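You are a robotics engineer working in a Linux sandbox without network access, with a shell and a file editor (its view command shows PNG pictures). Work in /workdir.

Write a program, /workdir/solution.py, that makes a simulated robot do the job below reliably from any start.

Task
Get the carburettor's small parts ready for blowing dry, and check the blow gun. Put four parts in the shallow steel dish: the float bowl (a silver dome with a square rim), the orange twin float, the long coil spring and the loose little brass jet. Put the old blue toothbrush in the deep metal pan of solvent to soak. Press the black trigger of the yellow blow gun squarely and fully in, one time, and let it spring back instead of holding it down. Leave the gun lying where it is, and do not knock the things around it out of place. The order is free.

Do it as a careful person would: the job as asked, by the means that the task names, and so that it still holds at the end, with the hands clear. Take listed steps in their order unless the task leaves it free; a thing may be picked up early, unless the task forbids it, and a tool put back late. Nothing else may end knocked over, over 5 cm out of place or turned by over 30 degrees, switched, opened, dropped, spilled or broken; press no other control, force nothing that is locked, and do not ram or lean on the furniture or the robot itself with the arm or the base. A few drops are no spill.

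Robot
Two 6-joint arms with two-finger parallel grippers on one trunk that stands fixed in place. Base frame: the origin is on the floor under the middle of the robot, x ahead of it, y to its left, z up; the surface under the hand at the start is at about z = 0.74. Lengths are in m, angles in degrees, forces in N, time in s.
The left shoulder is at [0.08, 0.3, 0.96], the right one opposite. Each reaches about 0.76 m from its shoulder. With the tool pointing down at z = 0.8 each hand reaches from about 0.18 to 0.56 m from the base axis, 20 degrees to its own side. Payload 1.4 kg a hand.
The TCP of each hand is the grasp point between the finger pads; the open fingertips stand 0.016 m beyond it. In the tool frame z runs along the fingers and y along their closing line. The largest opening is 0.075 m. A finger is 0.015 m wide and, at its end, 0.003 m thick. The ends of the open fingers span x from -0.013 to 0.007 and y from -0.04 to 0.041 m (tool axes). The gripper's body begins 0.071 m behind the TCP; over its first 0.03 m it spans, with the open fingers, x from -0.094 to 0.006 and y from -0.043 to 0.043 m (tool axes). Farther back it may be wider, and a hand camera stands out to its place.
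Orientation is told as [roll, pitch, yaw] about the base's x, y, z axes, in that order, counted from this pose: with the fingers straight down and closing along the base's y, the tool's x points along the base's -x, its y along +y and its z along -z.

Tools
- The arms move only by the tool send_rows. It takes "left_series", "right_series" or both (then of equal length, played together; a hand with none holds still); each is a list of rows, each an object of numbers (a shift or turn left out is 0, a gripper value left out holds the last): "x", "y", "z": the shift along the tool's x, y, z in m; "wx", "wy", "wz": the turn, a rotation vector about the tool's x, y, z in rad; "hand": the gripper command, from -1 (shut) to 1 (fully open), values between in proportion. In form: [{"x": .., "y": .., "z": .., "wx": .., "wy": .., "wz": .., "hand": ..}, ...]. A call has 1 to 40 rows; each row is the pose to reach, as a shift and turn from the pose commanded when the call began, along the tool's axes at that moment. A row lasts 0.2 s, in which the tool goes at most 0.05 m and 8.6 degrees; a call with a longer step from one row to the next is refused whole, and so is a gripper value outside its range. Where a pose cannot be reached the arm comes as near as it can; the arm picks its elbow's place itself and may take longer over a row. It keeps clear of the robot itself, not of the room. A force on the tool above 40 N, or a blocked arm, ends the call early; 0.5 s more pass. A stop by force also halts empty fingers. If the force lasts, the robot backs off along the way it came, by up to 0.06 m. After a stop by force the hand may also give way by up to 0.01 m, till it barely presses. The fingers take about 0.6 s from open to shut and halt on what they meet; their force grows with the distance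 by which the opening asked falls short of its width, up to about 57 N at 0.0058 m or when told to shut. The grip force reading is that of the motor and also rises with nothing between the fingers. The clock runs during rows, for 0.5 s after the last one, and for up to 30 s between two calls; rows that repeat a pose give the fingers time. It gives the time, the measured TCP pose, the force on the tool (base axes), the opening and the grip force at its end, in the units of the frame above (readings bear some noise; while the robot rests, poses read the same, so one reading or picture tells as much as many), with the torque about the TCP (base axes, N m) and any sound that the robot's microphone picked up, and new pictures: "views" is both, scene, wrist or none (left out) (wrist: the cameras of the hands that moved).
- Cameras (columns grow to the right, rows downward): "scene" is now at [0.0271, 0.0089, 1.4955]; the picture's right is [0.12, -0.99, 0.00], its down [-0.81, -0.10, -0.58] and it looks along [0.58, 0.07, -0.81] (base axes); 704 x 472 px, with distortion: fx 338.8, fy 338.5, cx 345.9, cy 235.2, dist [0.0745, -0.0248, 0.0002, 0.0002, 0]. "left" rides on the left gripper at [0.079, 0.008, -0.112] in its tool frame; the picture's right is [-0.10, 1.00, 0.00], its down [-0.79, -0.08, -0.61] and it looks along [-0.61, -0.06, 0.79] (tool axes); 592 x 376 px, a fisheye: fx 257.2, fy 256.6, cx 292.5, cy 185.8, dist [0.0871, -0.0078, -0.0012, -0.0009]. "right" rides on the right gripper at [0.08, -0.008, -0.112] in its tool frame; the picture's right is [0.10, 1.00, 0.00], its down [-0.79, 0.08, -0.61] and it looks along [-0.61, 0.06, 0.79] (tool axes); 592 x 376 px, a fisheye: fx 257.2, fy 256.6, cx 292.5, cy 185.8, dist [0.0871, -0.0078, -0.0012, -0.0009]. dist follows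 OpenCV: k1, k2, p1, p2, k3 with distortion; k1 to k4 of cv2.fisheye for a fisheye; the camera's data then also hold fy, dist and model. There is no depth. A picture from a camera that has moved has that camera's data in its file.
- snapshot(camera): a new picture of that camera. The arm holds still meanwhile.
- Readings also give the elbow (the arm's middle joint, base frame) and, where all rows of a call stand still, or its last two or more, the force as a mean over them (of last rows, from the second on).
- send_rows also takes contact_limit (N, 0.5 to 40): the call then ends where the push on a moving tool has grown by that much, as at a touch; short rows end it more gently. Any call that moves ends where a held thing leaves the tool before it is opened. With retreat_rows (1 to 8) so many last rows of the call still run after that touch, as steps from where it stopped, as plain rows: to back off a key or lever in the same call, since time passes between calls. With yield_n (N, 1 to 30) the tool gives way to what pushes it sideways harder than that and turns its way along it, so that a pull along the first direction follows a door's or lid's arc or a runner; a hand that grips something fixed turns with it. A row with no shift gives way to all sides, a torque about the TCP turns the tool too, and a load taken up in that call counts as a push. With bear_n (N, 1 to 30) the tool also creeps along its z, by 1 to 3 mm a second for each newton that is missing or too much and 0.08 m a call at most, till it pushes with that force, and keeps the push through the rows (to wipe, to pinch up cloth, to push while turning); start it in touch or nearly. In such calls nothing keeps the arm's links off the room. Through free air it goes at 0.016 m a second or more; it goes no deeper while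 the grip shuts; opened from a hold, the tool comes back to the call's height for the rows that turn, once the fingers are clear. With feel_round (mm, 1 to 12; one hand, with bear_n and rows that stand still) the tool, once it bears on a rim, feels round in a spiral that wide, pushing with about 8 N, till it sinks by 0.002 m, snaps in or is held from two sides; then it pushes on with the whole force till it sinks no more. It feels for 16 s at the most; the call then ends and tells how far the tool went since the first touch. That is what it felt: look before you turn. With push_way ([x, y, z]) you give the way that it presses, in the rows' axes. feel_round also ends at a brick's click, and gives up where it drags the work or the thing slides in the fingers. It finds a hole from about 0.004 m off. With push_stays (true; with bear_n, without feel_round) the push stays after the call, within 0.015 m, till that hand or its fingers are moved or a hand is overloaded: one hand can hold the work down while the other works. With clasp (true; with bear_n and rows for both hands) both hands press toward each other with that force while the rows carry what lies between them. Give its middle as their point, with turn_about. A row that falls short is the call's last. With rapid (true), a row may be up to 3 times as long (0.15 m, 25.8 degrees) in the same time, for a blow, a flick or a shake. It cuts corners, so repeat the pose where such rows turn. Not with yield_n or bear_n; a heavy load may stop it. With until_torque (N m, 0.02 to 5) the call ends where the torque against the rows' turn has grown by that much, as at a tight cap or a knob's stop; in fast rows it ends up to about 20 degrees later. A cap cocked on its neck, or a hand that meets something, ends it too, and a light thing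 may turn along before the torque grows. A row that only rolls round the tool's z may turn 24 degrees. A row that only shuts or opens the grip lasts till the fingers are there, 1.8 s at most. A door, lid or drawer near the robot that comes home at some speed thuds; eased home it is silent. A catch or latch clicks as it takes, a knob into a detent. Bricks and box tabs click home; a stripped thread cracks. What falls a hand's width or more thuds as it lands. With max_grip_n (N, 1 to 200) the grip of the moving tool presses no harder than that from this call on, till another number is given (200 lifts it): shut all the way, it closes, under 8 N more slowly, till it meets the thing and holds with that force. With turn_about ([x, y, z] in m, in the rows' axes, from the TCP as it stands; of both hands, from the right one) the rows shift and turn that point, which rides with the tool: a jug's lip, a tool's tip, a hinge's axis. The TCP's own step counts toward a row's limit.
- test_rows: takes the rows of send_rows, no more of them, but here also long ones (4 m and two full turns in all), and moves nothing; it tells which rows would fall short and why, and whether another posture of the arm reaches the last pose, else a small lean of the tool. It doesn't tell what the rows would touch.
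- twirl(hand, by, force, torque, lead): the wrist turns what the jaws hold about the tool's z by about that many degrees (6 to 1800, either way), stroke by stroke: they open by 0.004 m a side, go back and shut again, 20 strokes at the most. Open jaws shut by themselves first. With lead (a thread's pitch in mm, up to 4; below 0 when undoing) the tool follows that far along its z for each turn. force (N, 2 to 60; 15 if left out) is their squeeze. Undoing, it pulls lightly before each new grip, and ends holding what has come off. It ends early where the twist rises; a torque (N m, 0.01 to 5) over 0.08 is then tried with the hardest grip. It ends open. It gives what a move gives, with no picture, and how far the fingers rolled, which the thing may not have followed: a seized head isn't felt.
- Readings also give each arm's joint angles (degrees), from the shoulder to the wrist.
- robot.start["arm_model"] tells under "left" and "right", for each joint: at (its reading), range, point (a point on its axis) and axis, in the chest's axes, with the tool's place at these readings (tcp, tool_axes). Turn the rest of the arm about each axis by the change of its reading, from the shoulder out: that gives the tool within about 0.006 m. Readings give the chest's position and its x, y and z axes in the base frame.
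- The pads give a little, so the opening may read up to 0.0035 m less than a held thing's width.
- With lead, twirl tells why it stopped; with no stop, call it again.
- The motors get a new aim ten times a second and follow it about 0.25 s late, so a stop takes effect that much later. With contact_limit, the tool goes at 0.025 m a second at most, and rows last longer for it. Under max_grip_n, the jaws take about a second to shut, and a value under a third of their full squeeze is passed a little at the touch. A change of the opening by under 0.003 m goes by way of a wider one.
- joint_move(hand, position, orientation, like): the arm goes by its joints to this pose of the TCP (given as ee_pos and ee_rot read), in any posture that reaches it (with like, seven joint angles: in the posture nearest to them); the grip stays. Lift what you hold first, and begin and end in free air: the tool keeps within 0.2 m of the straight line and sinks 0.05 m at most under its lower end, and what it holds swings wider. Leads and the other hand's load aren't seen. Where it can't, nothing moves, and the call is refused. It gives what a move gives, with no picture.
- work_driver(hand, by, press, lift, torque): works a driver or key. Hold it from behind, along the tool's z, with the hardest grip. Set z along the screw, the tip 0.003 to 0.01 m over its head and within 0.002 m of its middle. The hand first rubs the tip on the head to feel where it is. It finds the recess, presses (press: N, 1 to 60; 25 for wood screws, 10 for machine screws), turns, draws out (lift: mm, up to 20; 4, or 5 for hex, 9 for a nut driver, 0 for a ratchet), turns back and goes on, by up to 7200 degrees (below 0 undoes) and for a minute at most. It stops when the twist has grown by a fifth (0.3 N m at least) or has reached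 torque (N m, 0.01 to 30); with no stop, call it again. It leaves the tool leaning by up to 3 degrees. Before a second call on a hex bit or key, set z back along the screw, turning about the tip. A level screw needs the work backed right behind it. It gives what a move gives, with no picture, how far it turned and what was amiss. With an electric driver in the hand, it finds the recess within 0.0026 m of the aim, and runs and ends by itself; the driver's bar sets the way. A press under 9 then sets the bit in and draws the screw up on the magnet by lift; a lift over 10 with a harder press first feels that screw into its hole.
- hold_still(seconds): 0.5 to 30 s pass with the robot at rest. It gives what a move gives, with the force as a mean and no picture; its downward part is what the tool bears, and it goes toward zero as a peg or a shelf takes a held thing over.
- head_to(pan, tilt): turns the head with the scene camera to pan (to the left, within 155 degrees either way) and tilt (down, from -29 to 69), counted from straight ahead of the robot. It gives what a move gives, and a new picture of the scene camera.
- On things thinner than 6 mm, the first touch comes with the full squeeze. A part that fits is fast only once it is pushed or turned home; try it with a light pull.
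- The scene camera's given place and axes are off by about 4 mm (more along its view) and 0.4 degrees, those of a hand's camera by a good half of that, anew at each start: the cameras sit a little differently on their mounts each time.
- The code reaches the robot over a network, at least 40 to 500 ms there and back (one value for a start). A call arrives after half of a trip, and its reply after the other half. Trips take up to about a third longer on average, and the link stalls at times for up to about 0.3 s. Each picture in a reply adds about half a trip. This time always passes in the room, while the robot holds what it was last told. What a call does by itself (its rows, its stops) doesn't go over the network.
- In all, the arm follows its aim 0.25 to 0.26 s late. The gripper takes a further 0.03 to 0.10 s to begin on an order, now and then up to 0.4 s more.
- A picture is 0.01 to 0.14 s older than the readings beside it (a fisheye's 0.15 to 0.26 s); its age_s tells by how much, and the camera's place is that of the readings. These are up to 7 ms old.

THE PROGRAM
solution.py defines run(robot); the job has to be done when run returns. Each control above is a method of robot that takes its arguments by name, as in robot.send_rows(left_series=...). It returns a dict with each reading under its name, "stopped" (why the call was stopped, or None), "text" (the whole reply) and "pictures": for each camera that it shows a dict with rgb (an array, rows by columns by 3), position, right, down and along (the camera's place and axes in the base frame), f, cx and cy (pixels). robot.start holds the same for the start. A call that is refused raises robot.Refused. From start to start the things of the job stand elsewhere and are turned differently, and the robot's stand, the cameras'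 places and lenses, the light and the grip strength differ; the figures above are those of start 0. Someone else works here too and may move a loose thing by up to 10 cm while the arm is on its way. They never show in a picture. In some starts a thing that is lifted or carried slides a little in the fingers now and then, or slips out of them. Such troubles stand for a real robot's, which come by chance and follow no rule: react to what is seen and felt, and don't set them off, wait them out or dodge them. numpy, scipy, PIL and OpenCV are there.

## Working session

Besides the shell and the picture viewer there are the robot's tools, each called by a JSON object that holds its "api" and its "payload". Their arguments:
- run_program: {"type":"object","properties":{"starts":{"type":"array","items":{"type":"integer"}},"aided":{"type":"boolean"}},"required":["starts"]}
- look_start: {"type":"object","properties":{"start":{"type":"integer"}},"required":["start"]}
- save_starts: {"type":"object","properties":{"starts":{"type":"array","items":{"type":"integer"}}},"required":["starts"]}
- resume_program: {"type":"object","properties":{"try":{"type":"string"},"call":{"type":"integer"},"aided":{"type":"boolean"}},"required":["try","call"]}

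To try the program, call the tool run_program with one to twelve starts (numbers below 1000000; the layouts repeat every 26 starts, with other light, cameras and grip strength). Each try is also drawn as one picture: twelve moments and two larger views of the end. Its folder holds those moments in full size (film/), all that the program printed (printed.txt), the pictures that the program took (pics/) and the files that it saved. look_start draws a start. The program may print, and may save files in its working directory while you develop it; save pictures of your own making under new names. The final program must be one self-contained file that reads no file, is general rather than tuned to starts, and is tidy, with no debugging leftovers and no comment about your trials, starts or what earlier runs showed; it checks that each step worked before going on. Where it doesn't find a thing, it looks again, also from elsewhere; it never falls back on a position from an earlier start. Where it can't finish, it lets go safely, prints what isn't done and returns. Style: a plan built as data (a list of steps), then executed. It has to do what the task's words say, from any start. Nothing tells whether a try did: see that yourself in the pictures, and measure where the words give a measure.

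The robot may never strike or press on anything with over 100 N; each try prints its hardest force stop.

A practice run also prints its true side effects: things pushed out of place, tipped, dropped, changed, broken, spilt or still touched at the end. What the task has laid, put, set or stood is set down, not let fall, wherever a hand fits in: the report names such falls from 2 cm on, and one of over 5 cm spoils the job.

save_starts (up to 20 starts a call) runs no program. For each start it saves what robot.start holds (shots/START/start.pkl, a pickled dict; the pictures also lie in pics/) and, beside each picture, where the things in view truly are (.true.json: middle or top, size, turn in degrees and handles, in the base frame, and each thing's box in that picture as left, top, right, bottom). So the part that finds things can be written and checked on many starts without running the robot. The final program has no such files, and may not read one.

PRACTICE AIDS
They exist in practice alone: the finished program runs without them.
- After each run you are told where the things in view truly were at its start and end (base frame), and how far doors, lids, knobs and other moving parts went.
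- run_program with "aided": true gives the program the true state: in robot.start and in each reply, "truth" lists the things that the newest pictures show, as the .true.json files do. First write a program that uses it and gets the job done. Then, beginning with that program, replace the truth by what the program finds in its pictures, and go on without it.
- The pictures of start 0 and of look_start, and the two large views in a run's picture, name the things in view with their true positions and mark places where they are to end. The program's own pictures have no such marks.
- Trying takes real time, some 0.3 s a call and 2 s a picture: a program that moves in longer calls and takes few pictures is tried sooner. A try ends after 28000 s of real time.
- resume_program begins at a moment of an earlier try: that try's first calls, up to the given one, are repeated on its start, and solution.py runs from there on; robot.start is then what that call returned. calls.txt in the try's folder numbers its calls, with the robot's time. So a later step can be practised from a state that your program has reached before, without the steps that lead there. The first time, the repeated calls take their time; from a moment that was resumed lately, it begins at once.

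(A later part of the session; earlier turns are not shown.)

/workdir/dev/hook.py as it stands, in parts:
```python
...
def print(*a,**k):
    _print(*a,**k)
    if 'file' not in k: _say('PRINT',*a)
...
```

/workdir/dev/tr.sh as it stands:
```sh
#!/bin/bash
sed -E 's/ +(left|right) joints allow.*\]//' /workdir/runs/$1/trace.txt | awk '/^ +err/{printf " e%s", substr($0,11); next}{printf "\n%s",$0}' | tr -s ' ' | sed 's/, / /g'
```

{"api": "run_program", "payload": {"starts": [133,134,135,136,137,138,139,140,141,142,143,144]}}

```text
start 133: the program ran to its end; ended at 321 s after 128 calls; force stops 0; side effects: none; picture: runs/016_start133/film.png
truly, at the start (base frame, m): float bowl middle [0.259, -0.178, 0.76], turned -65.0 degrees; steel parts dish middle [0.4, -0.03, 0.761], turned -90.0 degrees; twin float middle [0.613, -0.243, 0.749], turned 49.0 degrees; slide spring middle [0.357, -0.176, 0.748], turned -21.0 degrees; main jet middle [0.296, 0.08, 0.743], turned -90.0 degrees; old toothbrush middle [0.534, 0.256, 0.748], turned 9.0 degrees; wash pan middle [0.69, -0.009, 0.791], turned 79.0 degrees; blow gun trigger middle [0.364, 0.188, 0.75], turned to -0.0 degrees (shut 0.0, open 18.0); blow gun middle [0.35, 0.169, 0.75], turned -91.0 degrees; pebble middle [0.462, -0.203, 0.742], turned -40.0 degrees; sweet wrapper middle [0.483, -0.191, 0.74], its own corners [[0.461, -0.194, 0.74], [0.499, -0.205, 0.74], [0.505, -0.188, 0.74], [0.466, -0.176, 0.74]], 100% lying open; fallen leaf middle [0.205, -0.108, 0.742], turned -125.0 degrees; fallen leaf middle [0.27, -0.02, 0.742], turned 153.0 degrees; vice jaw middle [0.16, 0.58, 0.81], slid to 0.0 (shut 0.0, open 0.08); bottle cap middle [0.82, 0.25, 0.933], turned -90.0 degrees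; vice screw bar middle [0.085, 0.58, 0.786], turned to 0.0 degrees (shut 0.0, open 200.0)
truly, at the end (base frame, m): float bowl middle [0.388, -0.008, 0.774], turned -60.0 degrees; steel parts dish middle [0.4, -0.03, 0.761], turned -90.0 degrees; twin float middle [0.434, -0.046, 0.763], turned -30.0 degrees; slide spring middle [0.391, -0.065, 0.762], turned -14.0 degrees; main jet middle [0.441, -0.014, 0.757], turned -144.0 degrees; old toothbrush middle [0.683, -0.006, 0.79], turned 32.0 degrees; wash pan middle [0.69, -0.009, 0.791], turned 79.0 degrees; blow gun trigger middle [0.363, 0.189, 0.75], turned to -0.0 degrees (shut 0.0, open 18.0); vice jaw middle [0.16, 0.58, 0.81], slid to 0.0 (shut 0.0, open 0.08); blow gun middle [0.348, 0.17, 0.75], turned -93.0 degrees; pebble middle [0.462, -0.203, 0.742], turned -40.0 degrees; fallen leaf middle [0.205, -0.108, 0.742], turned -125.0 degrees; sweet wrapper middle [0.483, -0.191, 0.74], its own corners [[0.461, -0.194, 0.74], [0.499, -0.205, 0.74], [0.505, -0.188, 0.74], [0.466, -0.176, 0.74]], 100% lying open
truly, parts that move: blow gun trigger turns from 0 (shut) to 18 (open) degrees: -0 at the start, -0 to -0 on the way, -0 at the end; vice jaw slides from 0 (shut) to 80 (open) mm: 0 at the start, 0 to 0 on the way, 0 at the end; vice screw bar turns from 0 (shut) to 200 (open) degrees: 0 at the start, 0 to 0 on the way, 0 at the end
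All done.

start 134: the program ran to its end; ended at 501 s after 170 calls; force stops 0; side effects: none; picture: runs/016_start134/film.png
truly, at the start (base frame, m): float bowl middle [0.415, -0.177, 0.76], turned 144.0 degrees; steel parts dish middle [0.5, -0.03, 0.761], turned -90.0 degrees; twin float middle [0.695, -0.243, 0.749], turned 151.0 degrees; slide spring middle [0.332, -0.229, 0.748], turned 100.0 degrees; main jet middle [0.396, 0.08, 0.743], turned -90.0 degrees; old toothbrush middle [0.743, 0.231, 0.748], turned 169.0 degrees; wash pan middle [0.776, -0.02, 0.791], turned 122.0 degrees; blow gun trigger middle [0.464, 0.188, 0.75], turned to -0.0 degrees (shut 0.0, open 18.0); blow gun middle [0.45, 0.169, 0.75], turned -91.0 degrees; vice jaw middle [0.26, 0.58, 0.81], slid to 0.0 (shut 0.0, open 0.08); vice screw bar middle [0.185, 0.58, 0.786], turned to 0.0 degrees (shut 0.0, open 200.0); fallen leaf middle [0.37, -0.02, 0.742], turned 153.0 degrees
truly, at the end (base frame, m): float bowl middle [0.479, -0.018, 0.774], turned 61.0 degrees; steel parts dish middle [0.5, -0.03, 0.761], turned -90.0 degrees; twin float middle [0.521, -0.057, 0.763], turned 135.0 degrees; slide spring middle [0.535, -0.015, 0.762], turned 121.0 degrees; main jet middle [0.488, -0.076, 0.757], turned -116.0 degrees; old toothbrush middle [0.773, -0.023, 0.789], turned 17.0 degrees; wash pan middle [0.776, -0.02, 0.791], turned 122.0 degrees; blow gun trigger middle [0.466, 0.194, 0.75], turned to -0.0 degrees (shut 0.0, open 18.0); vice jaw middle [0.26, 0.58, 0.81], slid to 0.0 (shut 0.0, open 0.08); vice screw bar middle [0.185, 0.58, 0.786], turned to 0.0 degrees (shut 0.0, open 200.0); blow gun middle [0.451, 0.175, 0.75], turned -91.0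 degrees; fallen leaf middle [0.305, -0.108, 0.742], turned -125.0 degrees
truly, parts that move: blow gun trigger turns from 0 (shut) to 18 (open) degrees: -0 at the start, -0 to -0 on the way, -0 at the end; vice jaw slides from 0 (shut) to 80 (open) mm: 0 at the start, 0 to 0 on the way, 0 at the end; vice screw bar turns from 0 (shut) to 200 (open) degrees: 0 at the start, 0 to 0 on the way, 0 at the end
All done.

start 135: the program ran to its end; ended at 436 s after 149 calls; force stops 0; side effects: none; picture: runs/016_start135/film.png
truly, at the start (base frame, m): float bowl middle [0.34, -0.18, 0.76], turned -88.0 degrees; steel parts dish middle [0.4, -0.03, 0.761], turned -90.0 degrees; twin float middle [0.561, -0.176, 0.749], turned 9.0 degrees; slide spring middle [0.273, -0.168, 0.748], turned -117.0 degrees; main jet middle [0.296, 0.08, 0.743], turned -90.0 degrees; old toothbrush middle [0.647, 0.204, 0.748], turned -147.0 degrees; wash pan middle [0.679, -0.025, 0.791], turned -173.0 degrees; blow gun trigger middle [0.364, 0.188, 0.75], turned to -0.0 degrees (shut 0.0, open 18.0); fallen leaf middle [0.205, -0.108, 0.742], turned -125.0 degrees; fallen leaf middle [0.27, -0.02, 0.742], turned 153.0 degrees; blow gun middle [0.35, 0.169, 0.75], turned -91.0 degrees; sweet wrapper middle [0.483, -0.191, 0.74], its own corners [[0.461, -0.194, 0.74], [0.499, -0.205, 0.74], [0.504, -0.188, 0.74], [0.466, -0.176, 0.74]], 100% lying open
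truly, at the end (base frame, m): float bowl middle [0.39, -0.015, 0.774], turned 29.0 degrees; steel parts dish middle [0.4, -0.03, 0.761], turned -90.0 degrees; twin float middle [0.428, -0.046, 0.763], turned -30.0 degrees; slide spring middle [0.373, -0.059, 0.762], turned 134.0 degrees; main jet middle [0.429, 0.008, 0.757], turned 32.0 degrees; old toothbrush middle [0.675, -0.023, 0.787], turned 19.0 degrees; wash pan middle [0.679, -0.025, 0.791], turned -173.0 degrees; blow gun trigger middle [0.364, 0.191, 0.75], turned to -0.0 degrees (shut 0.0, open 18.0); vice jaw middle [0.16, 0.58, 0.81], slid to 0.0 (shut 0.0, open 0.08); blow gun middle [0.349, 0.172, 0.75], turned -92.0 degrees; fallen leaf middle [0.205, -0.108, 0.742], turned -125.0 degrees; pebble middle [0.462, -0.203, 0.742], turned -40.0 degrees; sweet wrapper middle [0.483, -0.191, 0.74], its own corners [[0.461, -0.194, 0.74], [0.499, -0.205, 0.74], [0.504, -0.188, 0.74], [0.466, -0.176, 0.74]], 100% lying open
truly, parts that move: blow gun trigger turns from 0 (shut) to 18 (open) degrees: -0 at the start, -0 to -0 on the way, -0 at the end; vice jaw slides from 0 (shut) to 80 (open) mm: 0 at the start, 0 to 0 on the way, 0 at the end; vice screw bar turns from 0 (shut) to 200 (open) degrees: 0 at the start, 0 to 0 on the way, 0 at the end
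All done.

start 136: the program ran to its end; ended at 333 s after 132 calls; force stops 0; side effects: none; picture: runs/016_start136/film.png
truly, at the start (base frame, m): float bowl middle [0.42, -0.23, 0.76], turned -90.0 degrees; steel parts dish middle [0.45, -0.08, 0.761], turned -90.0 degrees; twin float middle [0.58, -0.196, 0.749], turned -90.0 degrees; slide spring middle [0.34, -0.16, 0.748], turned 0.0 degrees; main jet middle [0.346, 0.03, 0.743], turned -90.0 degrees; old toothbrush middle [0.6, 0.2, 0.748], turned 0.0 degrees; wash pan middle [0.65, -0.02, 0.791], turned -90.0 degrees; blow gun trigger middle [0.414, 0.138, 0.75], turned to -0.0 degrees (shut 0.0, open 18.0); pebble middle [0.512, -0.253, 0.742], turned -40.0 degrees; blow gun middle [0.4, 0.119, 0.75], turned -91.0 degrees; sweet wrapper middle [0.533, -0.241, 0.74], its own corners [[0.511, -0.244, 0.74], [0.549, -0.255, 0.74], [0.555, -0.238, 0.74], [0.516, -0.226, 0.74]], 100% lying open; fallen leaf middle [0.255, -0.158, 0.742], turned -125.0 degrees; fallen leaf middle [0.32, -0.07, 0.742], turned 153.0 degrees; vice jaw middle [0.21, 0.53, 0.81], slid to 0.0 (shut 0.0, open 0.08); vice screw bar middle [0.135, 0.53, 0.786], turned to 0.0 degrees (shut 0.0, open 200.0)
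truly, at the end (base frame, m): float bowl middle [0.439, -0.061, 0.774], turned 30.0 degrees; steel parts dish middle [0.45, -0.08, 0.761], turned -90.0 degrees; twin float middle [0.484, -0.104, 0.763], turned 122.0 degrees; slide spring middle [0.426, -0.113, 0.762], turned -30.0 degrees; main jet middle [0.496, -0.061, 0.757], turned -13.0 degrees; old toothbrush middle [0.645, -0.021, 0.789], turned 40.0 degrees; wash pan middle [0.65, -0.02, 0.791], turned -90.0 degrees; blow gun trigger middle [0.415, 0.143, 0.75], turned to -0.0 degrees (shut 0.0, open 18.0); vice jaw middle [0.21, 0.53, 0.81], slid to 0.0 (shut 0.0, open 0.08); fallen leaf middle [0.255, -0.158, 0.742], turned -125.0 degrees; blow gun middle [0.4, 0.124, 0.75], turned -93.0 degrees; pebble middle [0.512, -0.253, 0.742], turned -40.0 degrees; sweet wrapper middle [0.533, -0.241, 0.74], its own corners [[0.511, -0.244, 0.74], [0.549, -0.255, 0.74], [0.555, -0.238, 0.74], [0.516, -0.226, 0.74]], 100% lying open; fallen leaf middle [0.32, -0.07, 0.742], turned 153.0 degrees
truly, parts that move: blow gun trigger turns from 0 (shut) to 18 (open) degrees: -0 at the start, -0 to -0 on the way, -0 at the end; vice jaw slides from 0 (shut) to 80 (open) mm: 0 at the start, 0 to 0 on the way, 0 at the end; vice screw bar turns from 0 (shut) to 200 (open) degrees: 0 at the start, 0 to 0 on the way, 0 at the end
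All done.

start 137: the program ran to its end; ended at 399 s after 140 calls; force stops 0; side effects: none; picture: runs/016_start137/film.png
truly, at the start (base frame, m): float bowl middle [0.274, -0.193, 0.76], turned -177.0 degrees; steel parts dish middle [0.4, -0.03, 0.761], turned -90.0 degrees; twin float middle [0.587, -0.265, 0.749], turned 172.0 degrees; slide spring middle [0.393, -0.21, 0.748], turned -13.0 degrees; main jet middle [0.296, 0.08, 0.743], turned -90.0 degrees; old toothbrush middle [0.51, 0.192, 0.748], turned -50.0 degrees; wash pan middle [0.682, -0.054, 0.791], turned -110.0 degrees; blow gun trigger middle [0.364, 0.188, 0.75], turned to -0.0 degrees (shut 0.0, open 18.0); blow gun middle [0.35, 0.169, 0.75], turned -91.0 degrees; fallen leaf middle [0.205, -0.108, 0.742], turned -125.0 degrees; fallen leaf middle [0.27, -0.02, 0.742], turned 153.0 degrees; sweet wrapper middle [0.483, -0.191, 0.74], its own corners [[0.461, -0.194, 0.74], [0.499, -0.205, 0.74], [0.504, -0.188, 0.74], [0.466, -0.176, 0.74]], 100% lying open; vice jaw middle [0.16, 0.58, 0.81], slid to 0.0 (shut 0.0, open 0.08); vice screw bar middle [0.085, 0.58, 0.786], turned to 0.0 degrees (shut 0.0, open 200.0)
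truly, at the end (base frame, m): float bowl middle [0.42, -0.038, 0.774], turned 59.0 degrees; steel parts dish middle [0.399, -0.03, 0.761], turned -91.0 degrees; twin float middle [0.393, 0.013, 0.763], turned -46.0 degrees; slide spring middle [0.362, -0.028, 0.762], turned 89.0 degrees; main jet middle [0.385, -0.081, 0.757], turned -134.0 degrees; old toothbrush middle [0.679, -0.052, 0.788], turned -60.0 degrees; wash pan middle [0.682, -0.054, 0.791], turned -110.0 degrees; blow gun trigger middle [0.364, 0.189, 0.75], turned to -0.0 degrees (shut 0.0, open 18.0); vice jaw middle [0.16, 0.58, 0.81], slid to 0.0 (shut 0.0, open 0.08); blow gun middle [0.349, 0.17, 0.75], turned -93.0 degrees; fallen leaf middle [0.205, -0.108, 0.742], turned -125.0 degrees; pebble middle [0.462, -0.203, 0.742], turned -40.0 degrees; sweet wrapper middle [0.483, -0.191, 0.74], its own corners [[0.461, -0.194, 0.74], [0.499, -0.205, 0.74], [0.504, -0.188, 0.74], [0.466, -0.176, 0.74]], 100% lying open
truly, parts that move: blow gun trigger turns from 0 (shut) to 18 (open) degrees: -0 at the start, -0 to -0 on the way, -0 at the end; vice jaw slides from 0 (shut) to 80 (open) mm: 0 at the start, 0 to 0 on the way, 0 at the end; vice screw bar turns from 0 (shut) to 200 (open) degrees: 0 at the start, 0 to 0 on the way, 0 at the end
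All done.

start 138: the program ran to its end; ended at 377 s after 130 calls; force stops 0; side effects: none; picture: runs/016_start138/film.png
truly, at the start (base frame, m): float bowl middle [0.352, -0.139, 0.76], turned 60.0 degrees; steel parts dish middle [0.4, 0.02, 0.761], turned -90.0 degrees; twin float middle [0.55, -0.16, 0.749], turned -34.0 degrees; slide spring middle [0.232, -0.116, 0.748], turned -122.0 degrees; main jet middle [0.296, 0.13, 0.743], turned -90.0 degrees; old toothbrush middle [0.518, 0.27, 0.748], turned -171.0 degrees; wash pan middle [0.669, 0.048, 0.791], turned -80.0 degrees; blow gun trigger middle [0.364, 0.238, 0.75], turned to -0.0 degrees (shut 0.0, open 18.0); pebble middle [0.462, -0.153, 0.742], turned -40.0 degrees; sweet wrapper middle [0.483, -0.141, 0.74], its own corners [[0.461, -0.144, 0.74], [0.499, -0.155, 0.74], [0.505, -0.138, 0.74], [0.466, -0.126, 0.74]], 100% lying open; fallen leaf middle [0.27, 0.03, 0.742], turned 153.0 degrees; fallen leaf middle [0.205, -0.058, 0.742], turned -125.0 degrees; blow gun middle [0.35, 0.219, 0.75], turned -91.0 degrees
truly, at the end (base frame, m): float bowl middle [0.422, 0.014, 0.774], turned 152.0 degrees; steel parts dish middle [0.4, 0.02, 0.761], turned -90.0 degrees; twin float middle [0.392, 0.056, 0.763], turned 108.0 degrees; slide spring middle [0.369, 0.011, 0.762], turned -75.0 degrees; main jet middle [0.403, -0.029, 0.757], turned -120.0 degrees; old toothbrush middle [0.672, 0.053, 0.791], turned -174.0 degrees; wash pan middle [0.669, 0.048, 0.791], turned -80.0 degrees; blow gun trigger middle [0.364, 0.242, 0.75], turned to -0.0 degrees (shut 0.0, open 18.0); blow gun middle [0.35, 0.223, 0.75], turned -92.0 degrees; pebble middle [0.462,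 -0.153, 0.742], turned -40.0 degrees
truly, parts that move: blow gun trigger turns from 0 (shut) to 18 (open) degrees: -0 at the start, -0 to -0 on the way, -0 at the end; vice jaw slides from 0 (shut) to 80 (open) mm: 0 at the start, 0 to 0 on the way, 0 at the end; vice screw bar turns from 0 (shut) to 200 (open) degrees: 0 at the start, 0 to 0 on the way, 0 at the end
All done.

start 139: the program ran to its end; ended at 457 s after 163 calls; force stops 0; side effects: none; picture: runs/016_start139/film.png
truly, at the start (base frame, m): float bowl middle [0.384, -0.113, 0.76], turned 89.0 degrees; steel parts dish middle [0.5, -0.03, 0.761], turned -90.0 degrees; twin float middle [0.708, -0.252, 0.749], turned 140.0 degrees; slide spring middle [0.403, -0.229, 0.748], turned -76.0 degrees; main jet middle [0.396, 0.08, 0.743], turned -90.0 degrees; old toothbrush middle [0.715, 0.207, 0.748], turned -175.0 degrees; wash pan middle [0.761, 0.033, 0.791], turned 78.0 degrees; blow gun trigger middle [0.464, 0.188, 0.75], turned to -0.0 degrees (shut 0.0, open 18.0); blow gun middle [0.45, 0.169, 0.75], turned -91.0 degrees; fallen leaf middle [0.305, -0.108, 0.742], turned -125.0 degrees; sweet wrapper middle [0.583, -0.191, 0.74], its own corners [[0.561, -0.194, 0.74], [0.599, -0.205, 0.74], [0.605, -0.188, 0.74], [0.566, -0.176, 0.74]], 100% lying open; fallen leaf middle [0.37, -0.02, 0.742], turned 153.0 degrees; vice jaw middle [0.26, 0.58, 0.81], slid to 0.0 (shut 0.0, open 0.08); vice screw bar middle [0.185, 0.58, 0.786], turned to 0.0 degrees (shut 0.0, open 200.0)
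truly, at the end (base frame, m): float bowl middle [0.48, -0.015, 0.774], turned 59.0 degrees; steel parts dish middle [0.5, -0.03, 0.761], turned -90.0 degrees; twin float middle [0.525, -0.058, 0.763], turned 119.0 degrees; slide spring middle [0.527, 0.001, 0.762], turned 143.0 degrees; main jet middle [0.486, -0.072, 0.757], turned -120.0 degrees; old toothbrush middle [0.759, 0.028, 0.787], turned 22.0 degrees; wash pan middle [0.761, 0.033, 0.791], turned 78.0 degrees; blow gun trigger middle [0.465, 0.192, 0.75], turned to -0.0 degrees (shut 0.0, open 18.0); vice jaw middle [0.26, 0.58, 0.81], slid to 0.0 (shut 0.0, open 0.08); vice screw bar middle [0.185, 0.58, 0.786], turned to 0.0 degrees (shut 0.0, open 200.0); blow gun middle [0.451, 0.173, 0.75], turned -91.0 degrees; fallen leaf middle [0.305, -0.108, 0.742], turned -125.0 degrees
truly, parts that move: blow gun trigger turns from 0 (shut) to 18 (open) degrees: -0 at the start, -0 to -0 on the way, -0 at the end; vice jaw slides from 0 (shut) to 80 (open) mm: 0 at the start, 0 to 0 on the way, 0 at the end; vice screw bar turns from 0 (shut) to 200 (open) degrees: 0 at the start, 0 to 0 on the way, 0 at the end
All done.

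start 140: the program ran to its end; ended at 360 s after 125 calls; force stops 0; side effects: none; picture: runs/016_start140/film.png
truly, at the start (base frame, m): float bowl middle [0.345, -0.235, 0.76], turned -102.0 degrees; steel parts dish middle [0.4, -0.08, 0.761], turned -90.0 degrees; twin float middle [0.589, -0.328, 0.749], turned 104.0 degrees; slide spring middle [0.252, -0.147, 0.748], turned 118.0 degrees; main jet middle [0.296, 0.03, 0.743], turned -90.0 degrees; old toothbrush middle [0.596, 0.158, 0.748], turned -31.0 degrees; wash pan middle [0.687, -0.075, 0.791], turned 169.0 degrees; blow gun trigger middle [0.364, 0.138, 0.75], turned to -0.0 degrees (shut 0.0, open 18.0); fallen leaf middle [0.205, -0.158, 0.742], turned -125.0 degrees; fallen leaf middle [0.27, -0.07, 0.742], turned 153.0 degrees; blow gun middle [0.35, 0.119, 0.75], turned -91.0 degrees; vice jaw middle [0.16, 0.53, 0.81], slid to 0.0 (shut 0.0, open 0.08); sweet wrapper middle [0.483, -0.241, 0.74], its own corners [[0.461, -0.244, 0.74], [0.499, -0.255, 0.74], [0.504, -0.238, 0.74], [0.466, -0.226, 0.74]], 100% lying open; vice screw bar middle [0.085, 0.53, 0.786], turned to 0.0 degrees (shut 0.0, open 200.0)
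truly, at the end (base frame, m): float bowl middle [0.417, -0.093, 0.774], turned -120.0 degrees; steel parts dish middle [0.4, -0.08, 0.761], turned -90.0 degrees; twin float middle [0.388, -0.037, 0.763], turned -61.0 degrees; slide spring middle [0.372, -0.104, 0.762], turned -61.0 degrees; main jet middle [0.441, -0.05, 0.757], turned -121.0 degrees; old toothbrush middle [0.68, -0.071, 0.789], turned -91.0 degrees; wash pan middle [0.687, -0.075, 0.791], turned 169.0 degrees; blow gun trigger middle [0.364, 0.141, 0.75], turned to -0.0 degrees (shut 0.0, open 18.0); vice jaw middle [0.16, 0.53, 0.81], slid to 0.0 (shut 0.0, open 0.08); fallen leaf middle [0.205, -0.158, 0.742], turned -125.0 degrees; blow gun middle [0.35, 0.122, 0.75], turned -92.0 degrees; sweet wrapper middle [0.483, -0.241, 0.74], its own corners [[0.461, -0.244, 0.74], [0.499, -0.255, 0.74], [0.504, -0.238, 0.74], [0.466, -0.226, 0.74]], 100% lying open; fallen leaf middle [0.27, -0.07, 0.742], turned 153.0 degrees
truly, parts that move: blow gun trigger turns from 0 (shut) to 18 (open) degrees: -0 at the start, -0 to -0 on the way, -0 at the end; vice jaw slides from 0 (shut) to 80 (open) mm: 0 at the start, 0 to 0 on the way, 0 at the end; vice screw bar turns from 0 (shut) to 200 (open) degrees: 0 at the start, 0 to 0 on the way, 0 at the end
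All done.

start 141: the program ran to its end; ended at 307 s after 123 calls; force stops 0; side effects: none; picture: runs/016_start141/film.png
truly, at the start (base frame, m): float bowl middle [0.32, -0.23, 0.76], turned -90.0 degrees; steel parts dish middle [0.35, -0.08, 0.761], turned -90.0 degrees; twin float middle [0.48, -0.197, 0.749], turned -90.0 degrees; slide spring middle [0.24, -0.16, 0.748], turned 0.0 degrees; main jet middle [0.246, 0.03, 0.743], turned -90.0 degrees; old toothbrush middle [0.5, 0.2, 0.748], turned 0.0 degrees; wash pan middle [0.55, -0.02, 0.791], turned -90.0 degrees; blow gun trigger middle [0.314, 0.138, 0.75], turned to -0.0 degrees (shut 0.0, open 18.0); blow gun middle [0.3, 0.119, 0.75], turned -91.0 degrees; fallen leaf middle [0.22, -0.07, 0.742], turned 153.0 degrees; pebble middle [0.412, -0.253, 0.742], turned -40.0 degrees; sweet wrapper middle [0.433, -0.241, 0.74], its own corners [[0.411, -0.244, 0.74], [0.449, -0.255, 0.74], [0.454, -0.238, 0.74], [0.416, -0.226, 0.74]], 100% lying open; vice jaw middle [0.11, 0.53, 0.81], slid to 0.0 (shut 0.0, open 0.08); bottle cap middle [0.77, 0.2, 0.933], turned -90.0 degrees; solvent bottle middle [0.77, 0.2, 0.839], turned -90.0 degrees; measuring jug middle [0.74, 0.5, 0.812], turned 10.0 degrees
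truly, at the end (base frame, m): float bowl middle [0.338, -0.057, 0.774], turned -150.0 degrees; steel parts dish middle [0.35, -0.08, 0.761], turned -90.0 degrees; twin float middle [0.386, -0.096, 0.763], turned 135.0 degrees; slide spring middle [0.34, -0.118, 0.762], turned -16.0 degrees; main jet middle [0.391, -0.058, 0.757], turned 43.0 degrees; old toothbrush middle [0.549, -0.023, 0.788], turned 64.0 degrees; wash pan middle [0.55, -0.02, 0.791], turned -90.0 degrees; blow gun trigger middle [0.315, 0.142, 0.75], turned to -0.0 degrees (shut 0.0, open 18.0); vice jaw middle [0.11, 0.53, 0.81], slid to 0.0 (shut 0.0, open 0.08); vice screw bar middle [0.035, 0.53, 0.786], turned to 0.0 degrees (shut 0.0, open 200.0); pebble middle [0.412, -0.253, 0.742], turned -40.0 degrees; blow gun middle [0.301, 0.123, 0.75], turned -92.0 degrees; sweet wrapper middle [0.433, -0.241, 0.74], its own corners [[0.411, -0.244, 0.74], [0.449, -0.255, 0.74], [0.454, -0.238, 0.74], [0.416, -0.226, 0.74]], 100% lying open; fallen leaf middle [0.22, -0.07, 0.742], turned 153.0 degrees
truly, parts that move: blow gun trigger turns from 0 (shut) to 18 (open) degrees: -0 at the start, -0 to -0 on the way, -0 at the end; vice jaw slides from 0 (shut) to 80 (open) mm: 0 at the start, 0 to 0 on the way, 0 at the end; vice screw bar turns from 0 (shut) to 200 (open) degrees: 0 at the start, 0 to 0 on the way, 0 at the end
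All done.

start 142: the program ran to its end; ended at 389 s after 134 calls; force stops 0; side effects: none; picture: runs/016_start142/film.png
truly, at the start (base frame, m): float bowl middle [0.32, -0.18, 0.76], turned -90.0 degrees; steel parts dish middle [0.35, -0.03, 0.761], turned -90.0 degrees; twin float middle [0.48, -0.146, 0.749], turned -90.0 degrees; slide spring middle [0.24, -0.11, 0.748], turned 0.0 degrees; main jet middle [0.246, 0.08, 0.743], turned -90.0 degrees; old toothbrush middle [0.5, 0.25, 0.748], turned 0.0 degrees; wash pan middle [0.55, 0.03, 0.791], turned -90.0 degrees; blow gun trigger middle [0.314, 0.188, 0.75], turned to -0.0 degrees (shut 0.0, open 18.0); pebble middle [0.412, -0.203, 0.742], turned -40.0 degrees; blow gun middle [0.3, 0.169, 0.75], turned -91.0 degrees; sweet wrapper middle [0.433, -0.191, 0.74], its own corners [[0.411, -0.194, 0.74], [0.449, -0.205, 0.74], [0.455, -0.188, 0.74], [0.416, -0.176, 0.74]], 100% lying open; fallen leaf middle [0.155, -0.108, 0.742], turned -125.0 degrees; fallen leaf middle [0.22, -0.02, 0.742], turned 153.0 degrees; bottle cap middle [0.77, 0.25, 0.933], turned -90.0 degrees; solvent bottle middle [0.77, 0.25, 0.839], turned -90.0 degrees; vice jaw middle [0.11, 0.58, 0.81], slid to 0.0 (shut 0.0, open 0.08)
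truly, at the end (base frame, m): float bowl middle [0.338, -0.012, 0.774], turned 31.0 degrees; steel parts dish middle [0.35, -0.03, 0.761], turned -90.0 degrees; twin float middle [0.38, -0.049, 0.763], turned 140.0 degrees; slide spring middle [0.336, -0.064, 0.762], turned -28.0 degrees; main jet middle [0.393, -0.013, 0.757], turned -164.0 degrees; old toothbrush middle [0.545, 0.03, 0.792], turned 49.0 degrees; wash pan middle [0.55, 0.03, 0.791], turned -90.0 degrees; blow gun trigger middle [0.314, 0.19, 0.75], turned to -0.0 degrees (shut 0.0, open 18.0); vice jaw middle [0.11, 0.58, 0.81], slid to 0.0 (shut 0.0, open 0.08); vice screw bar middle [0.035, 0.58, 0.786], turned to 0.0 degrees (shut 0.0, open 200.0); blow gun middle [0.299, 0.171, 0.75], turned -92.0 degrees; pebble middle [0.412, -0.203, 0.742], turned -40.0 degrees; sweet wrapper middle [0.433, -0.191, 0.74], its own corners [[0.411, -0.194, 0.74], [0.449, -0.205, 0.74], [0.455, -0.188, 0.74], [0.416, -0.176, 0.74]], 100% lying open; fallen leaf middle [0.155, -0.108, 0.742], turned -125.0 degrees
truly, parts that move: blow gun trigger turns from 0 (shut) to 18 (open) degrees: -0 at the start, -0 to -0 on the way, -0 at the end; vice jaw slides from 0 (shut) to 80 (open) mm: 0 at the start, 0 to 0 on the way, 0 at the end; vice screw bar turns from 0 (shut) to 200 (open) degrees: 0 at the start, 0 to 0 on the way, 0 at the end
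While trying to put the spring in the dish: the spring is not where it was.
All done.

start 143: the program ran to its end; ended at 378 s after 124 calls; force stops 0; side effects: none; picture: runs/016_start143/film.png
truly, at the start (base frame, m): float bowl middle [0.274, -0.136, 0.76], turned 142.0 degrees; steel parts dish middle [0.4, 0.02, 0.761], turned -90.0 degrees; twin float middle [0.509, -0.18, 0.749], turned -175.0 degrees; slide spring middle [0.38, -0.112, 0.748], turned -19.0 degrees; main jet middle [0.296, 0.13, 0.743], turned -90.0 degrees; old toothbrush middle [0.501, 0.203, 0.748], turned -78.0 degrees; wash pan middle [0.704, 0.073, 0.791], turned 17.0 degrees; blow gun trigger middle [0.364, 0.238, 0.75], turned to -0.0 degrees (shut 0.0, open 18.0); pebble middle [0.462, -0.153, 0.742], turned -40.0 degrees; sweet wrapper middle [0.483, -0.141, 0.74], its own corners [[0.461, -0.144, 0.74], [0.499, -0.155, 0.74], [0.505, -0.138, 0.74], [0.466, -0.126, 0.74]], 100% lying open; fallen leaf middle [0.27, 0.03, 0.742], turned 153.0 degrees; fallen leaf middle [0.205, -0.058, 0.742], turned -125.0 degrees; blow gun middle [0.35, 0.219, 0.75], turned -91.0 degrees
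truly, at the end (base frame, m): float bowl middle [0.412, -0.002, 0.774], turned -150.0 degrees; steel parts dish middle [0.4, 0.02, 0.761], turned -90.0 degrees; twin float middle [0.42, 0.048, 0.763], turned -78.0 degrees; slide spring middle [0.371, 0.041, 0.762], turned 60.0 degrees; main jet middle [0.367, -0.013, 0.757], turned -146.0 degrees; old toothbrush middle [0.703, 0.069, 0.788], turned 41.0 degrees; wash pan middle [0.704, 0.073, 0.791], turned 17.0 degrees; blow gun trigger middle [0.364, 0.24, 0.75], turned to -0.0 degrees (shut 0.0, open 18.0); vice jaw middle [0.16, 0.63, 0.81], slid to 0.0 (shut 0.0, open 0.08); blow gun middle [0.349, 0.221, 0.75], turned -92.0 degrees; pebble middle [0.462, -0.153, 0.742], turned -40.0 degrees; fallen leaf middle [0.205, -0.058, 0.742], turned -125.0 degrees
truly, parts that move: blow gun trigger turns from 0 (shut) to 18 (open) degrees: -0 at the start, -0 to -0 on the way, -0 at the end; vice jaw slides from 0 (shut) to 80 (open) mm: 0 at the start, 0 to 0 on the way, 0 at the end; vice screw bar turns from 0 (shut) to 200 (open) degrees: 0 at the start, 0 to 0 on the way, 0 at the end
All done.

start 144: the program ran to its end; ended at 351 s after 128 calls; force stops 0; side effects: none; picture: runs/016_start144/film.png
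truly, at the start (base frame, m): float bowl middle [0.344, -0.188, 0.76], turned -149.0 degrees; steel parts dish middle [0.4, -0.03, 0.761], turned -90.0 degrees; twin float middle [0.575, -0.253, 0.749], turned -3.0 degrees; slide spring middle [0.247, -0.072, 0.748], turned 163.0 degrees; main jet middle [0.296, 0.08, 0.743], turned -90.0 degrees; old toothbrush middle [0.652, 0.205, 0.748], turned 158.0 degrees; wash pan middle [0.619, 0.035, 0.791], turned 85.0 degrees; blow gun trigger middle [0.364, 0.188, 0.75], turned to -0.0 degrees (shut 0.0, open 18.0); fallen leaf middle [0.205, -0.108, 0.742], turned -125.0 degrees; fallen leaf middle [0.27, -0.02, 0.742], turned 153.0 degrees; blow gun middle [0.35, 0.169, 0.75], turned -91.0 degrees; sweet wrapper middle [0.483, -0.191, 0.74], its own corners [[0.461, -0.194, 0.74], [0.499, -0.205, 0.74], [0.505, -0.188, 0.74], [0.466, -0.176, 0.74]], 100% lying open
truly, at the end (base frame, m): float bowl middle [0.391, -0.013, 0.774], turned -61.0 degrees; steel parts dish middle [0.4, -0.03, 0.761], turned -90.0 degrees; twin float middle [0.435, -0.048, 0.763], turned -30.0 degrees; slide spring middle [0.377, -0.058, 0.762], turned 137.0 degrees; main jet middle [0.437, -0.008, 0.757], turned -149.0 degrees; old toothbrush middle [0.623, 0.039, 0.789], turned -175.0 degrees; wash pan middle [0.619, 0.035, 0.791], turned 85.0 degrees; blow gun trigger middle [0.365, 0.191, 0.75], turned to -0.0 degrees (shut 0.0, open 18.0); vice jaw middle [0.16, 0.58, 0.81], slid to 0.0 (shut 0.0, open 0.08); blow gun middle [0.351, 0.172, 0.75], turned -91.0 degrees; fallen leaf middle [0.205, -0.108, 0.742], turned -125.0 degrees; pebble middle [0.462, -0.203, 0.742], turned -40.0 degrees; sweet wrapper middle [0.483, -0.191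, 0.74], its own corners [[0.461, -0.194, 0.74], [0.499, -0.205, 0.74], [0.505, -0.188, 0.74], [0.466, -0.176, 0.74]], 100% lying open
truly, parts that move: blow gun trigger turns from 0 (shut) to 18 (open) degrees: -0 at the start, -0 to -0 on the way, -0 at the end; vice jaw slides from 0 (shut) to 80 (open) mm: 0 at the start, 0 to 0 on the way, 0 at the end; vice screw bar turns from 0 (shut) to 200 (open) degrees: 0 at the start, 0 to 0 on the way, 0 at the end
All done.
```

```bash
cd /workdir; python3 dev/sm.py 016 | cut -c1-500; for s in 133 134; do dev/tr.sh 016_start$s | grep -A22 "STEP press" | cut -c1-200; done; ls runs | head -20
```

```text
133 #sur #tri g0l click@18 #too g4l #bow g1r L12:bowl(s1.27,69mm) g0r L14:bowl(s1.09,1mm) #twi g1r #spr g1r #jet g3r #cle <All done.>
134 #sur L6:NO-jet L7:NO-jet L8:NO-jet L9:jet(s1.93,58mm) L10:NO-spring L11:NO-spring L12:spring(s2.03,113mm) #tri g0l click@40 #too ginfN g9l g4l #bow g0r #twi g2r #spr g4l #jet g3r #cle <All done.>
135 #sur #tri g0l click@18 #too g13l g5l g4l #bow g0r L18:dish(s1.05,7mm) #twi g1r #spr g4r #jet g4r #cle <All done.>
136 #sur #tri g0l click@18 #too g3l #bow g0r L12:bowl(s1.41,65mm) #twi g2r #spr g3r #jet g4r g4r #cle <All done.>
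137 #sur L4:NO-spring L5:NO-spring L6:spring(s1.96,83mm) #tri g0l click@24 #too g4l #bow g0r L14:bowl(s1.05,87mm) g1r L15:bowl(s0.97,8mm) L16:bowl(s0.82,2mm) #twi g1r L21:dish(s1.07,2mm) #spr g1r #jet g3r g4r #cle <All done.>
138 #sur #tri g0l click@18 #too g3l L9:unmatched #bow g0r #twi g1r #spr g4r #jet g4r #cle <All done.>
139 #sur L6:NO-spring L7:NO-spring L8:spring(s1.88,100mm) #tri g0l click@30 #too ginfN g8l g4l #bow g0r L21:bowl(s1.1,1mm) #twi g3r #spr g7r #jet g3r g3r #cle <All done.>
140 #sur #tri g0l click@18 #too g3l #bow g0r #twi g1r #spr g3r #jet g5l #cle <All done.>
141 #sur #tri g0l click@18 #too g0l #bow g0r #twi g1r #spr g7r #jet g5r #cle <All done.>
142 #sur #tri g0l click@21 #too g0l #bow g0r L15:dish(s1.03,9mm) #twi g1r #spr g5l L21:NO-spring <the spring is not where it was.> L22:spring(s1.56,86mm) g5l #jet g6r L29:unmatched #cle <All done.>
143 #sur #tri g0l click@18 #too g4l #bow g0r #twi g3r #spr g1l L23:spring(s0.95,2mm) #jet g5r #cle <All done.>
144 #sur #tri g0l click@18 #too g5l L8:brush(s1.11,4mm) L9:unmatched #bow g0r #twi g1r L16:float(s1.94,51mm) #spr g6r #jet g4r #cle <All done.>
STEP press the blow gun's trigger once
GRIP gun 0.0 left x-10 a-0+0 l10
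 10 t46.5 r n18 [0.2333 -0.4258 1.0019] F[2.3 -1.2 1.1] w0.0751 0.0 e[ 1.5 -1. 0.7]
 11 t50.2 l n16 [0.3498 0.2126 0.8127] F[0.0 0.3 1.5] w0.0751 0.1 e[-1.5 -0.7 -2.8]
 look 5 True [-1.2 -1. -0.6] [-0.6 0.1 -0.1]
FIND gun [0.358 0.223] 344 f0.0 s1.66 [-3. -2.]
 13 t57.4 l n5 [0.3516 0.211 0.7858] F[0.1 0.5 2.0] w0.0751 0.0 e[ 1.4 -0.5 -0.1]
 look 6 True [ 0.2 -0.2 0.1] [-0. 0. -0.]
FIND gun [0.358 0.223] 344 f0.0 s1.61 [-1. 0.]
 15 t64.1 l n3 [0.3486 0.2114 0.7785] F[-0.3 1.0 1.5] w0.0751 0.1 e[-1. -0.3 -0.2]
 16 t65.3 l n3 [0.3495 0.2133 0.7675] F[-0.1 0.0 1.8] w0.0751 0.1 e[-0.2 1.6 0.8]
 17 t66.5 l n3 [0.3494 0.2103 0.7598] F[-0.7 0.6 2.1] w0.0751 0.0 e[-0.3 -1.3 -0.8]
 18 t69.4 l n4 [0.3508 0.2099 0.7596] F[-0.4 -0.3 1.1] w0.0751 0.0 heard: click
 19 t70.4 l n2 [0.3507 0.2099 0.7596] F[-0.3 0.7 0.6] w0.0751 0.1
 20 t72.3 l n7 [0.35 0.2088 0.8175] F[-0.4 0.3 -2.4] w0.0751 0.1 e[-0.2 -1.2 2.5]
END True cpu 11
STEP put the toothbrush in the solvent
GRIP brush 4.2 left x-68 a-0+0 l30
GRIP brush 4.2 left x-68 a-0+0 l30
 21 t78.8 l n12 [0.4705 0.2427 0.8129] F[-2.6 -0.2 0.9] w0.0751 0.1 e[ 0.9 0.9 -0.1]
 look 7 True [-0.6 -3. -0.7] [-0.5 0.2 -0.5]
FIND brush [0.534 0.251] 8 f0.0 s1.68 [1. 1.]
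 23 t83.7 l n2 [0.4708 0.2431 0.8129] F[-3.5 -0.2 1.5] w0.036 0.1
STEP press the blow gun's trigger once
GRIP gun 0.0 left x-10 a-0+0 l10
 32 t133.9 r n20 [0.2294 -0.4249 1.0025] F[3.3 -1.0 1.5] w0.0751 0.0 e[-2.4 -0. 1.3]
 33 t138.3 l n18 [0.4492 0.2088 0.813] F[-4.1 0.1 0.1] w0.0751 0.0 e[ 0. -5.4 -2. ]
 look 13 True [-2.1 0.4 0.4] [-0.2 0.6 -0.2]
FIND gun [0.474 0.227] 344 f0.0 s1.74 [ 1. -1.]
 35 t144.9 l n5 [0.4518 0.2143 0.7845] F[1.0 -0.6 1.6] w0.0751 0.1 e[-0.2 1.1 -0.3]
 look 14 True [ 0. -2.1 -0.3] [ 0. 0. -0.2]
FIND gun [0.474 0.227] 344 f0.0 s1.70 [-1. 0.]
 37 t151.7 l n3 [0.4518 0.2161 0.7779] F[-0.2 0.2 1.6] w0.0751 0.0 e[ 0.3 0.8 -0.2]
 38 t153.1 l n3 [0.4505 0.2146 0.7655] F[-1.4 1.0 1.7] w0.0751 0.0 e[-1.1 -0.6 -0.6]
 39 t154.5 l n3 [0.4519 0.2164 0.76] F[-3.6 1.9 1.2] w0.0751 0.1 e[ 0.3 1.2 -0.1]
 40 t157.6 l n4 [0.4543 0.2169 0.7604] F[-0.5 -0.6 1.7] w0.0751 0.1 heard: click
 41 t158.8 l n2 [0.4543 0.2169 0.7604] F[-0.3 -0.3 1.4] w0.0751 0.1
 42 t160.9 l n7 [0.4543 0.2194 0.815] F[0.2 0.2 -1.6] w0.0751 0.1 e[ 0.3 2.4 -0.2]
END True cpu 10
STEP put the toothbrush in the solvent
GRIP brush inf None None
GRIP brush 9.9 left x59 a180+0 l44
GRIP brush 9.9 left x59 a180+0 l44
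 43 t171.7 l n14 [0.6966 0.2409 0.8166] F[-5.8 0.0 0.2] w0.0751 0.1 e[-0.2 -0.5 3.1]
 look 15 True [ 3.2 0.2 -2.1] [-0.3 0.2 0.1]
FIND brush [0.764 0.229] 169 f0.0 s1.48 [0. 1.]
003_start11
004_start11
005_start11
005_start4
006_start11
007_start11
008_start0
008_start16
008_start17
008_start2
008_start4
008_start5
008_start8
008_start9
009_start104
009_start105
009_start106
010_start107
010_start108
010_start109
```

```bash
cd /workdir; cat > solution.py <<'E'
def run(robot):
    j=lambda w:{"hand":2*w/0.075-1}
    def show(tag,r):
        t=[t for t in r.get('truth',[]) if 'trigger' in t['name']]
        print(tag,r['clock'],r['left_gripper_width'],r['left_gripper_force'],'click' in r['text'],[{k:v for k,v in x.items() if k not in('box','name','size')} for x in t])
    show('start',robot.start)
    show('squeeze',robot.send_rows(left_series=[j(.06),j(.036),j(.036)],max_grip_n=30,views='wrist'))
    show('open',robot.send_rows(left_series=[j(.075)],max_grip_n=30,views='wrist'))
    for w in (.050,.046,.042,.038,.034):
        show(w,robot.send_rows(left_series=[j(w),j(w)],max_grip_n=30,views='wrist'))
    show('open',robot.send_rows(left_series=[j(.075)],max_grip_n=30,views='wrist'))
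E
```

```text
(no output)
```

{"api": "resume_program", "payload": {"try": "016_start133", "call": 17, "aided": true}}

```text
start 133: the program ran to its end; ended at 77 s after 8 calls; force stops 0; side effects: none; picture: runs/017_start133/film.png
truly, at the start (base frame, m): float bowl middle [0.259, -0.178, 0.76], turned -65.0 degrees; steel parts dish middle [0.4, -0.03, 0.761], turned -90.0 degrees; twin float middle [0.613, -0.243, 0.749], turned 49.0 degrees; slide spring middle [0.357, -0.176, 0.748], turned -21.0 degrees; main jet middle [0.296, 0.08, 0.743], turned -90.0 degrees; old toothbrush middle [0.534, 0.256, 0.748], turned 9.0 degrees; wash pan middle [0.69, -0.009, 0.791], turned 79.0 degrees; blow gun trigger middle [0.364, 0.188, 0.75], turned to -0.0 degrees (shut 0.0, open 18.0); blow gun middle [0.35, 0.169, 0.75], turned -91.0 degrees; pebble middle [0.462, -0.203, 0.742], turned -40.0 degrees; sweet wrapper middle [0.483, -0.191, 0.74], its own corners [[0.461, -0.194, 0.74], [0.499, -0.205, 0.74], [0.505, -0.188, 0.74], [0.466, -0.176, 0.74]], 100% lying open; fallen leaf middle [0.205, -0.108, 0.742], turned -125.0 degrees; fallen leaf middle [0.27, -0.02, 0.742], turned 153.0 degrees; vice jaw middle [0.16, 0.58, 0.81], slid to 0.0 (shut 0.0, open 0.08); bottle cap middle [0.82, 0.25, 0.933], turned -90.0 degrees; vice screw bar middle [0.085, 0.58, 0.786], turned to 0.0 degrees (shut 0.0, open 200.0)
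truly, at the end (base frame, m): float bowl middle [0.259, -0.178, 0.76], turned -65.0 degrees; steel parts dish middle [0.4, -0.03, 0.761], turned -90.0 degrees; twin float middle [0.613, -0.243, 0.749], turned 49.0 degrees; slide spring middle [0.357, -0.176, 0.748], turned -21.0 degrees; main jet middle [0.296, 0.08, 0.743], turned -90.0 degrees; old toothbrush middle [0.534, 0.256, 0.748], turned 9.0 degrees; wash pan middle [0.69, -0.009, 0.791], turned 79.0 degrees; blow gun trigger middle [0.364, 0.187, 0.75], turned to -0.0 degrees (shut 0.0, open 18.0); blow gun middle [0.349, 0.168, 0.75], turned -92.0 degrees; fallen leaf middle [0.27, -0.02, 0.742], turned 153.0 degrees; fallen leaf middle [0.205, -0.108, 0.742], turned -125.0 degrees; pebble middle [0.462, -0.203, 0.742], turned -40.0 degrees; vice jaw middle [0.16, 0.58, 0.81], slid to 0.0 (shut 0.0, open 0.08); sweet wrapper middle [0.483, -0.191, 0.74], its own corners [[0.461, -0.194, 0.74], [0.499, -0.205, 0.74], [0.505, -0.188, 0.74], [0.466, -0.176, 0.74]], 100% lying open
truly, parts that move: blow gun trigger turns from 0 (shut) to 18 (open) degrees: -0 at the start, -0 to 18 on the way, -0 at the end; vice jaw slides from 0 (shut) to 80 (open) mm: 0 at the start, 0 to 0 on the way, 0 at the end; vice screw bar turns from 0 (shut) to 200 (open) degrees: 0 at the start, 0 to 0 on the way, 0 at the end
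start 66.5 0.0751 0.1 False [{'centre': [0.364, 0.188, 0.75], 'handles': [[0.352, 0.192, 0.75]], 'moves': 'turns', 'axis': [0.0, 0.0, -1.0], 'pivot': [0.393, 0.183, 0.75], 'now': -0.0, 'shut_open': [0.0, 18.0]}]
squeeze 69.0 0.0412 27.5 True [{'centre': [0.365, 0.191, 0.75], 'handles': [[0.354, 0.198, 0.75]], 'moves': 'turns', 'axis': [0.0, 0.0, -1.0], 'pivot': [0.391, 0.176, 0.75], 'now': 18.0, 'shut_open': [0.0, 18.0]}]
open 70.0 0.0751 0.1 False [{'centre': [0.364, 0.189, 0.75], 'handles': [[0.351, 0.192, 0.75]], 'moves': 'turns', 'axis': [0.0, 0.0, -1.0], 'pivot': [0.393, 0.183, 0.75], 'now': -0.0, 'shut_open': [0.0, 18.0]}]
0.05 71.8 0.0508 4.6 False [{'centre': [0.363, 0.187, 0.75], 'handles': [[0.351, 0.191, 0.75]], 'moves': 'turns', 'axis': [0.0, 0.0, -1.0], 'pivot': [0.392, 0.178, 0.75], 'now': 4.4, 'shut_open': [0.0, 18.0]}]
0.046 73.0 0.047 6.5 False [{'centre': [0.364, 0.188, 0.75], 'handles': [[0.352, 0.194, 0.75]], 'moves': 'turns', 'axis': [0.0, 0.0, -1.0], 'pivot': [0.392, 0.177, 0.75], 'now': 10.3, 'shut_open': [0.0, 18.0]}]
0.042 74.2 0.0434 8.3 True [{'centre': [0.365, 0.189, 0.75], 'handles': [[0.354, 0.196, 0.75]], 'moves': 'turns', 'axis': [0.0, 0.0, -1.0], 'pivot': [0.391, 0.176, 0.75], 'now': 15.5, 'shut_open': [0.0, 18.0]}]
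0.038 75.4 0.0412 27.5 False [{'centre': [0.365, 0.19, 0.75], 'handles': [[0.355, 0.197, 0.75]], 'moves': 'turns', 'axis': [0.0, 0.0, -1.0], 'pivot': [0.391, 0.175, 0.75], 'now': 18.0, 'shut_open': [0.0, 18.0]}]
0.034 76.4 0.0412 27.3 False [{'centre': [0.365, 0.19, 0.75], 'handles': [[0.355, 0.197, 0.75]], 'moves': 'turns', 'axis': [0.0, 0.0, -1.0], 'pivot': [0.391, 0.175, 0.75], 'now': 18.0, 'shut_open': [0.0, 18.0]}]
open 77.3 0.0751 0.0 False [{'centre': [0.364, 0.187, 0.75], 'handles': [[0.351, 0.191, 0.75]], 'moves': 'turns', 'axis': [0.0, 0.0, -1.0], 'pivot': [0.393, 0.181, 0.75], 'now': -0.0, 'shut_open': [0.0, 18.0]}]
```

```bash
cd /workdir; ls runs/017_start133/film; cat > solution.py <<'E'
def run(robot):
    j=lambda w:{"hand":2*w/0.075-1}
    t=[robot.start['clock']]
    def go(ws,n=30):
        r=robot.send_rows(left_series=[j(w) for w in ws],max_grip_n=n)
        print(ws,n,round(r['clock']-t[0],2),r['left_gripper_width'],r['left_gripper_force'],'click' in r['text']); t[0]=r['clock']
    for ws in ([.075],[.075],[.06],[.036],[.036],[.075],[.06],[.054],[.075],[.036],[.075],[.036,.075],[.06,.036,.075],[.06,.036,.036,.075],[.06,.039,.075],[.06,.041,.075]): go(ws)
E
```

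```text
00_0s.png
01_7s.png
02_29s.png
03_29s.png
04_36s.png
05_46s.png
06_57s.png
07_64s.png
08_70s.png
09_70s.png
10_75s.png
11_77s.png
```

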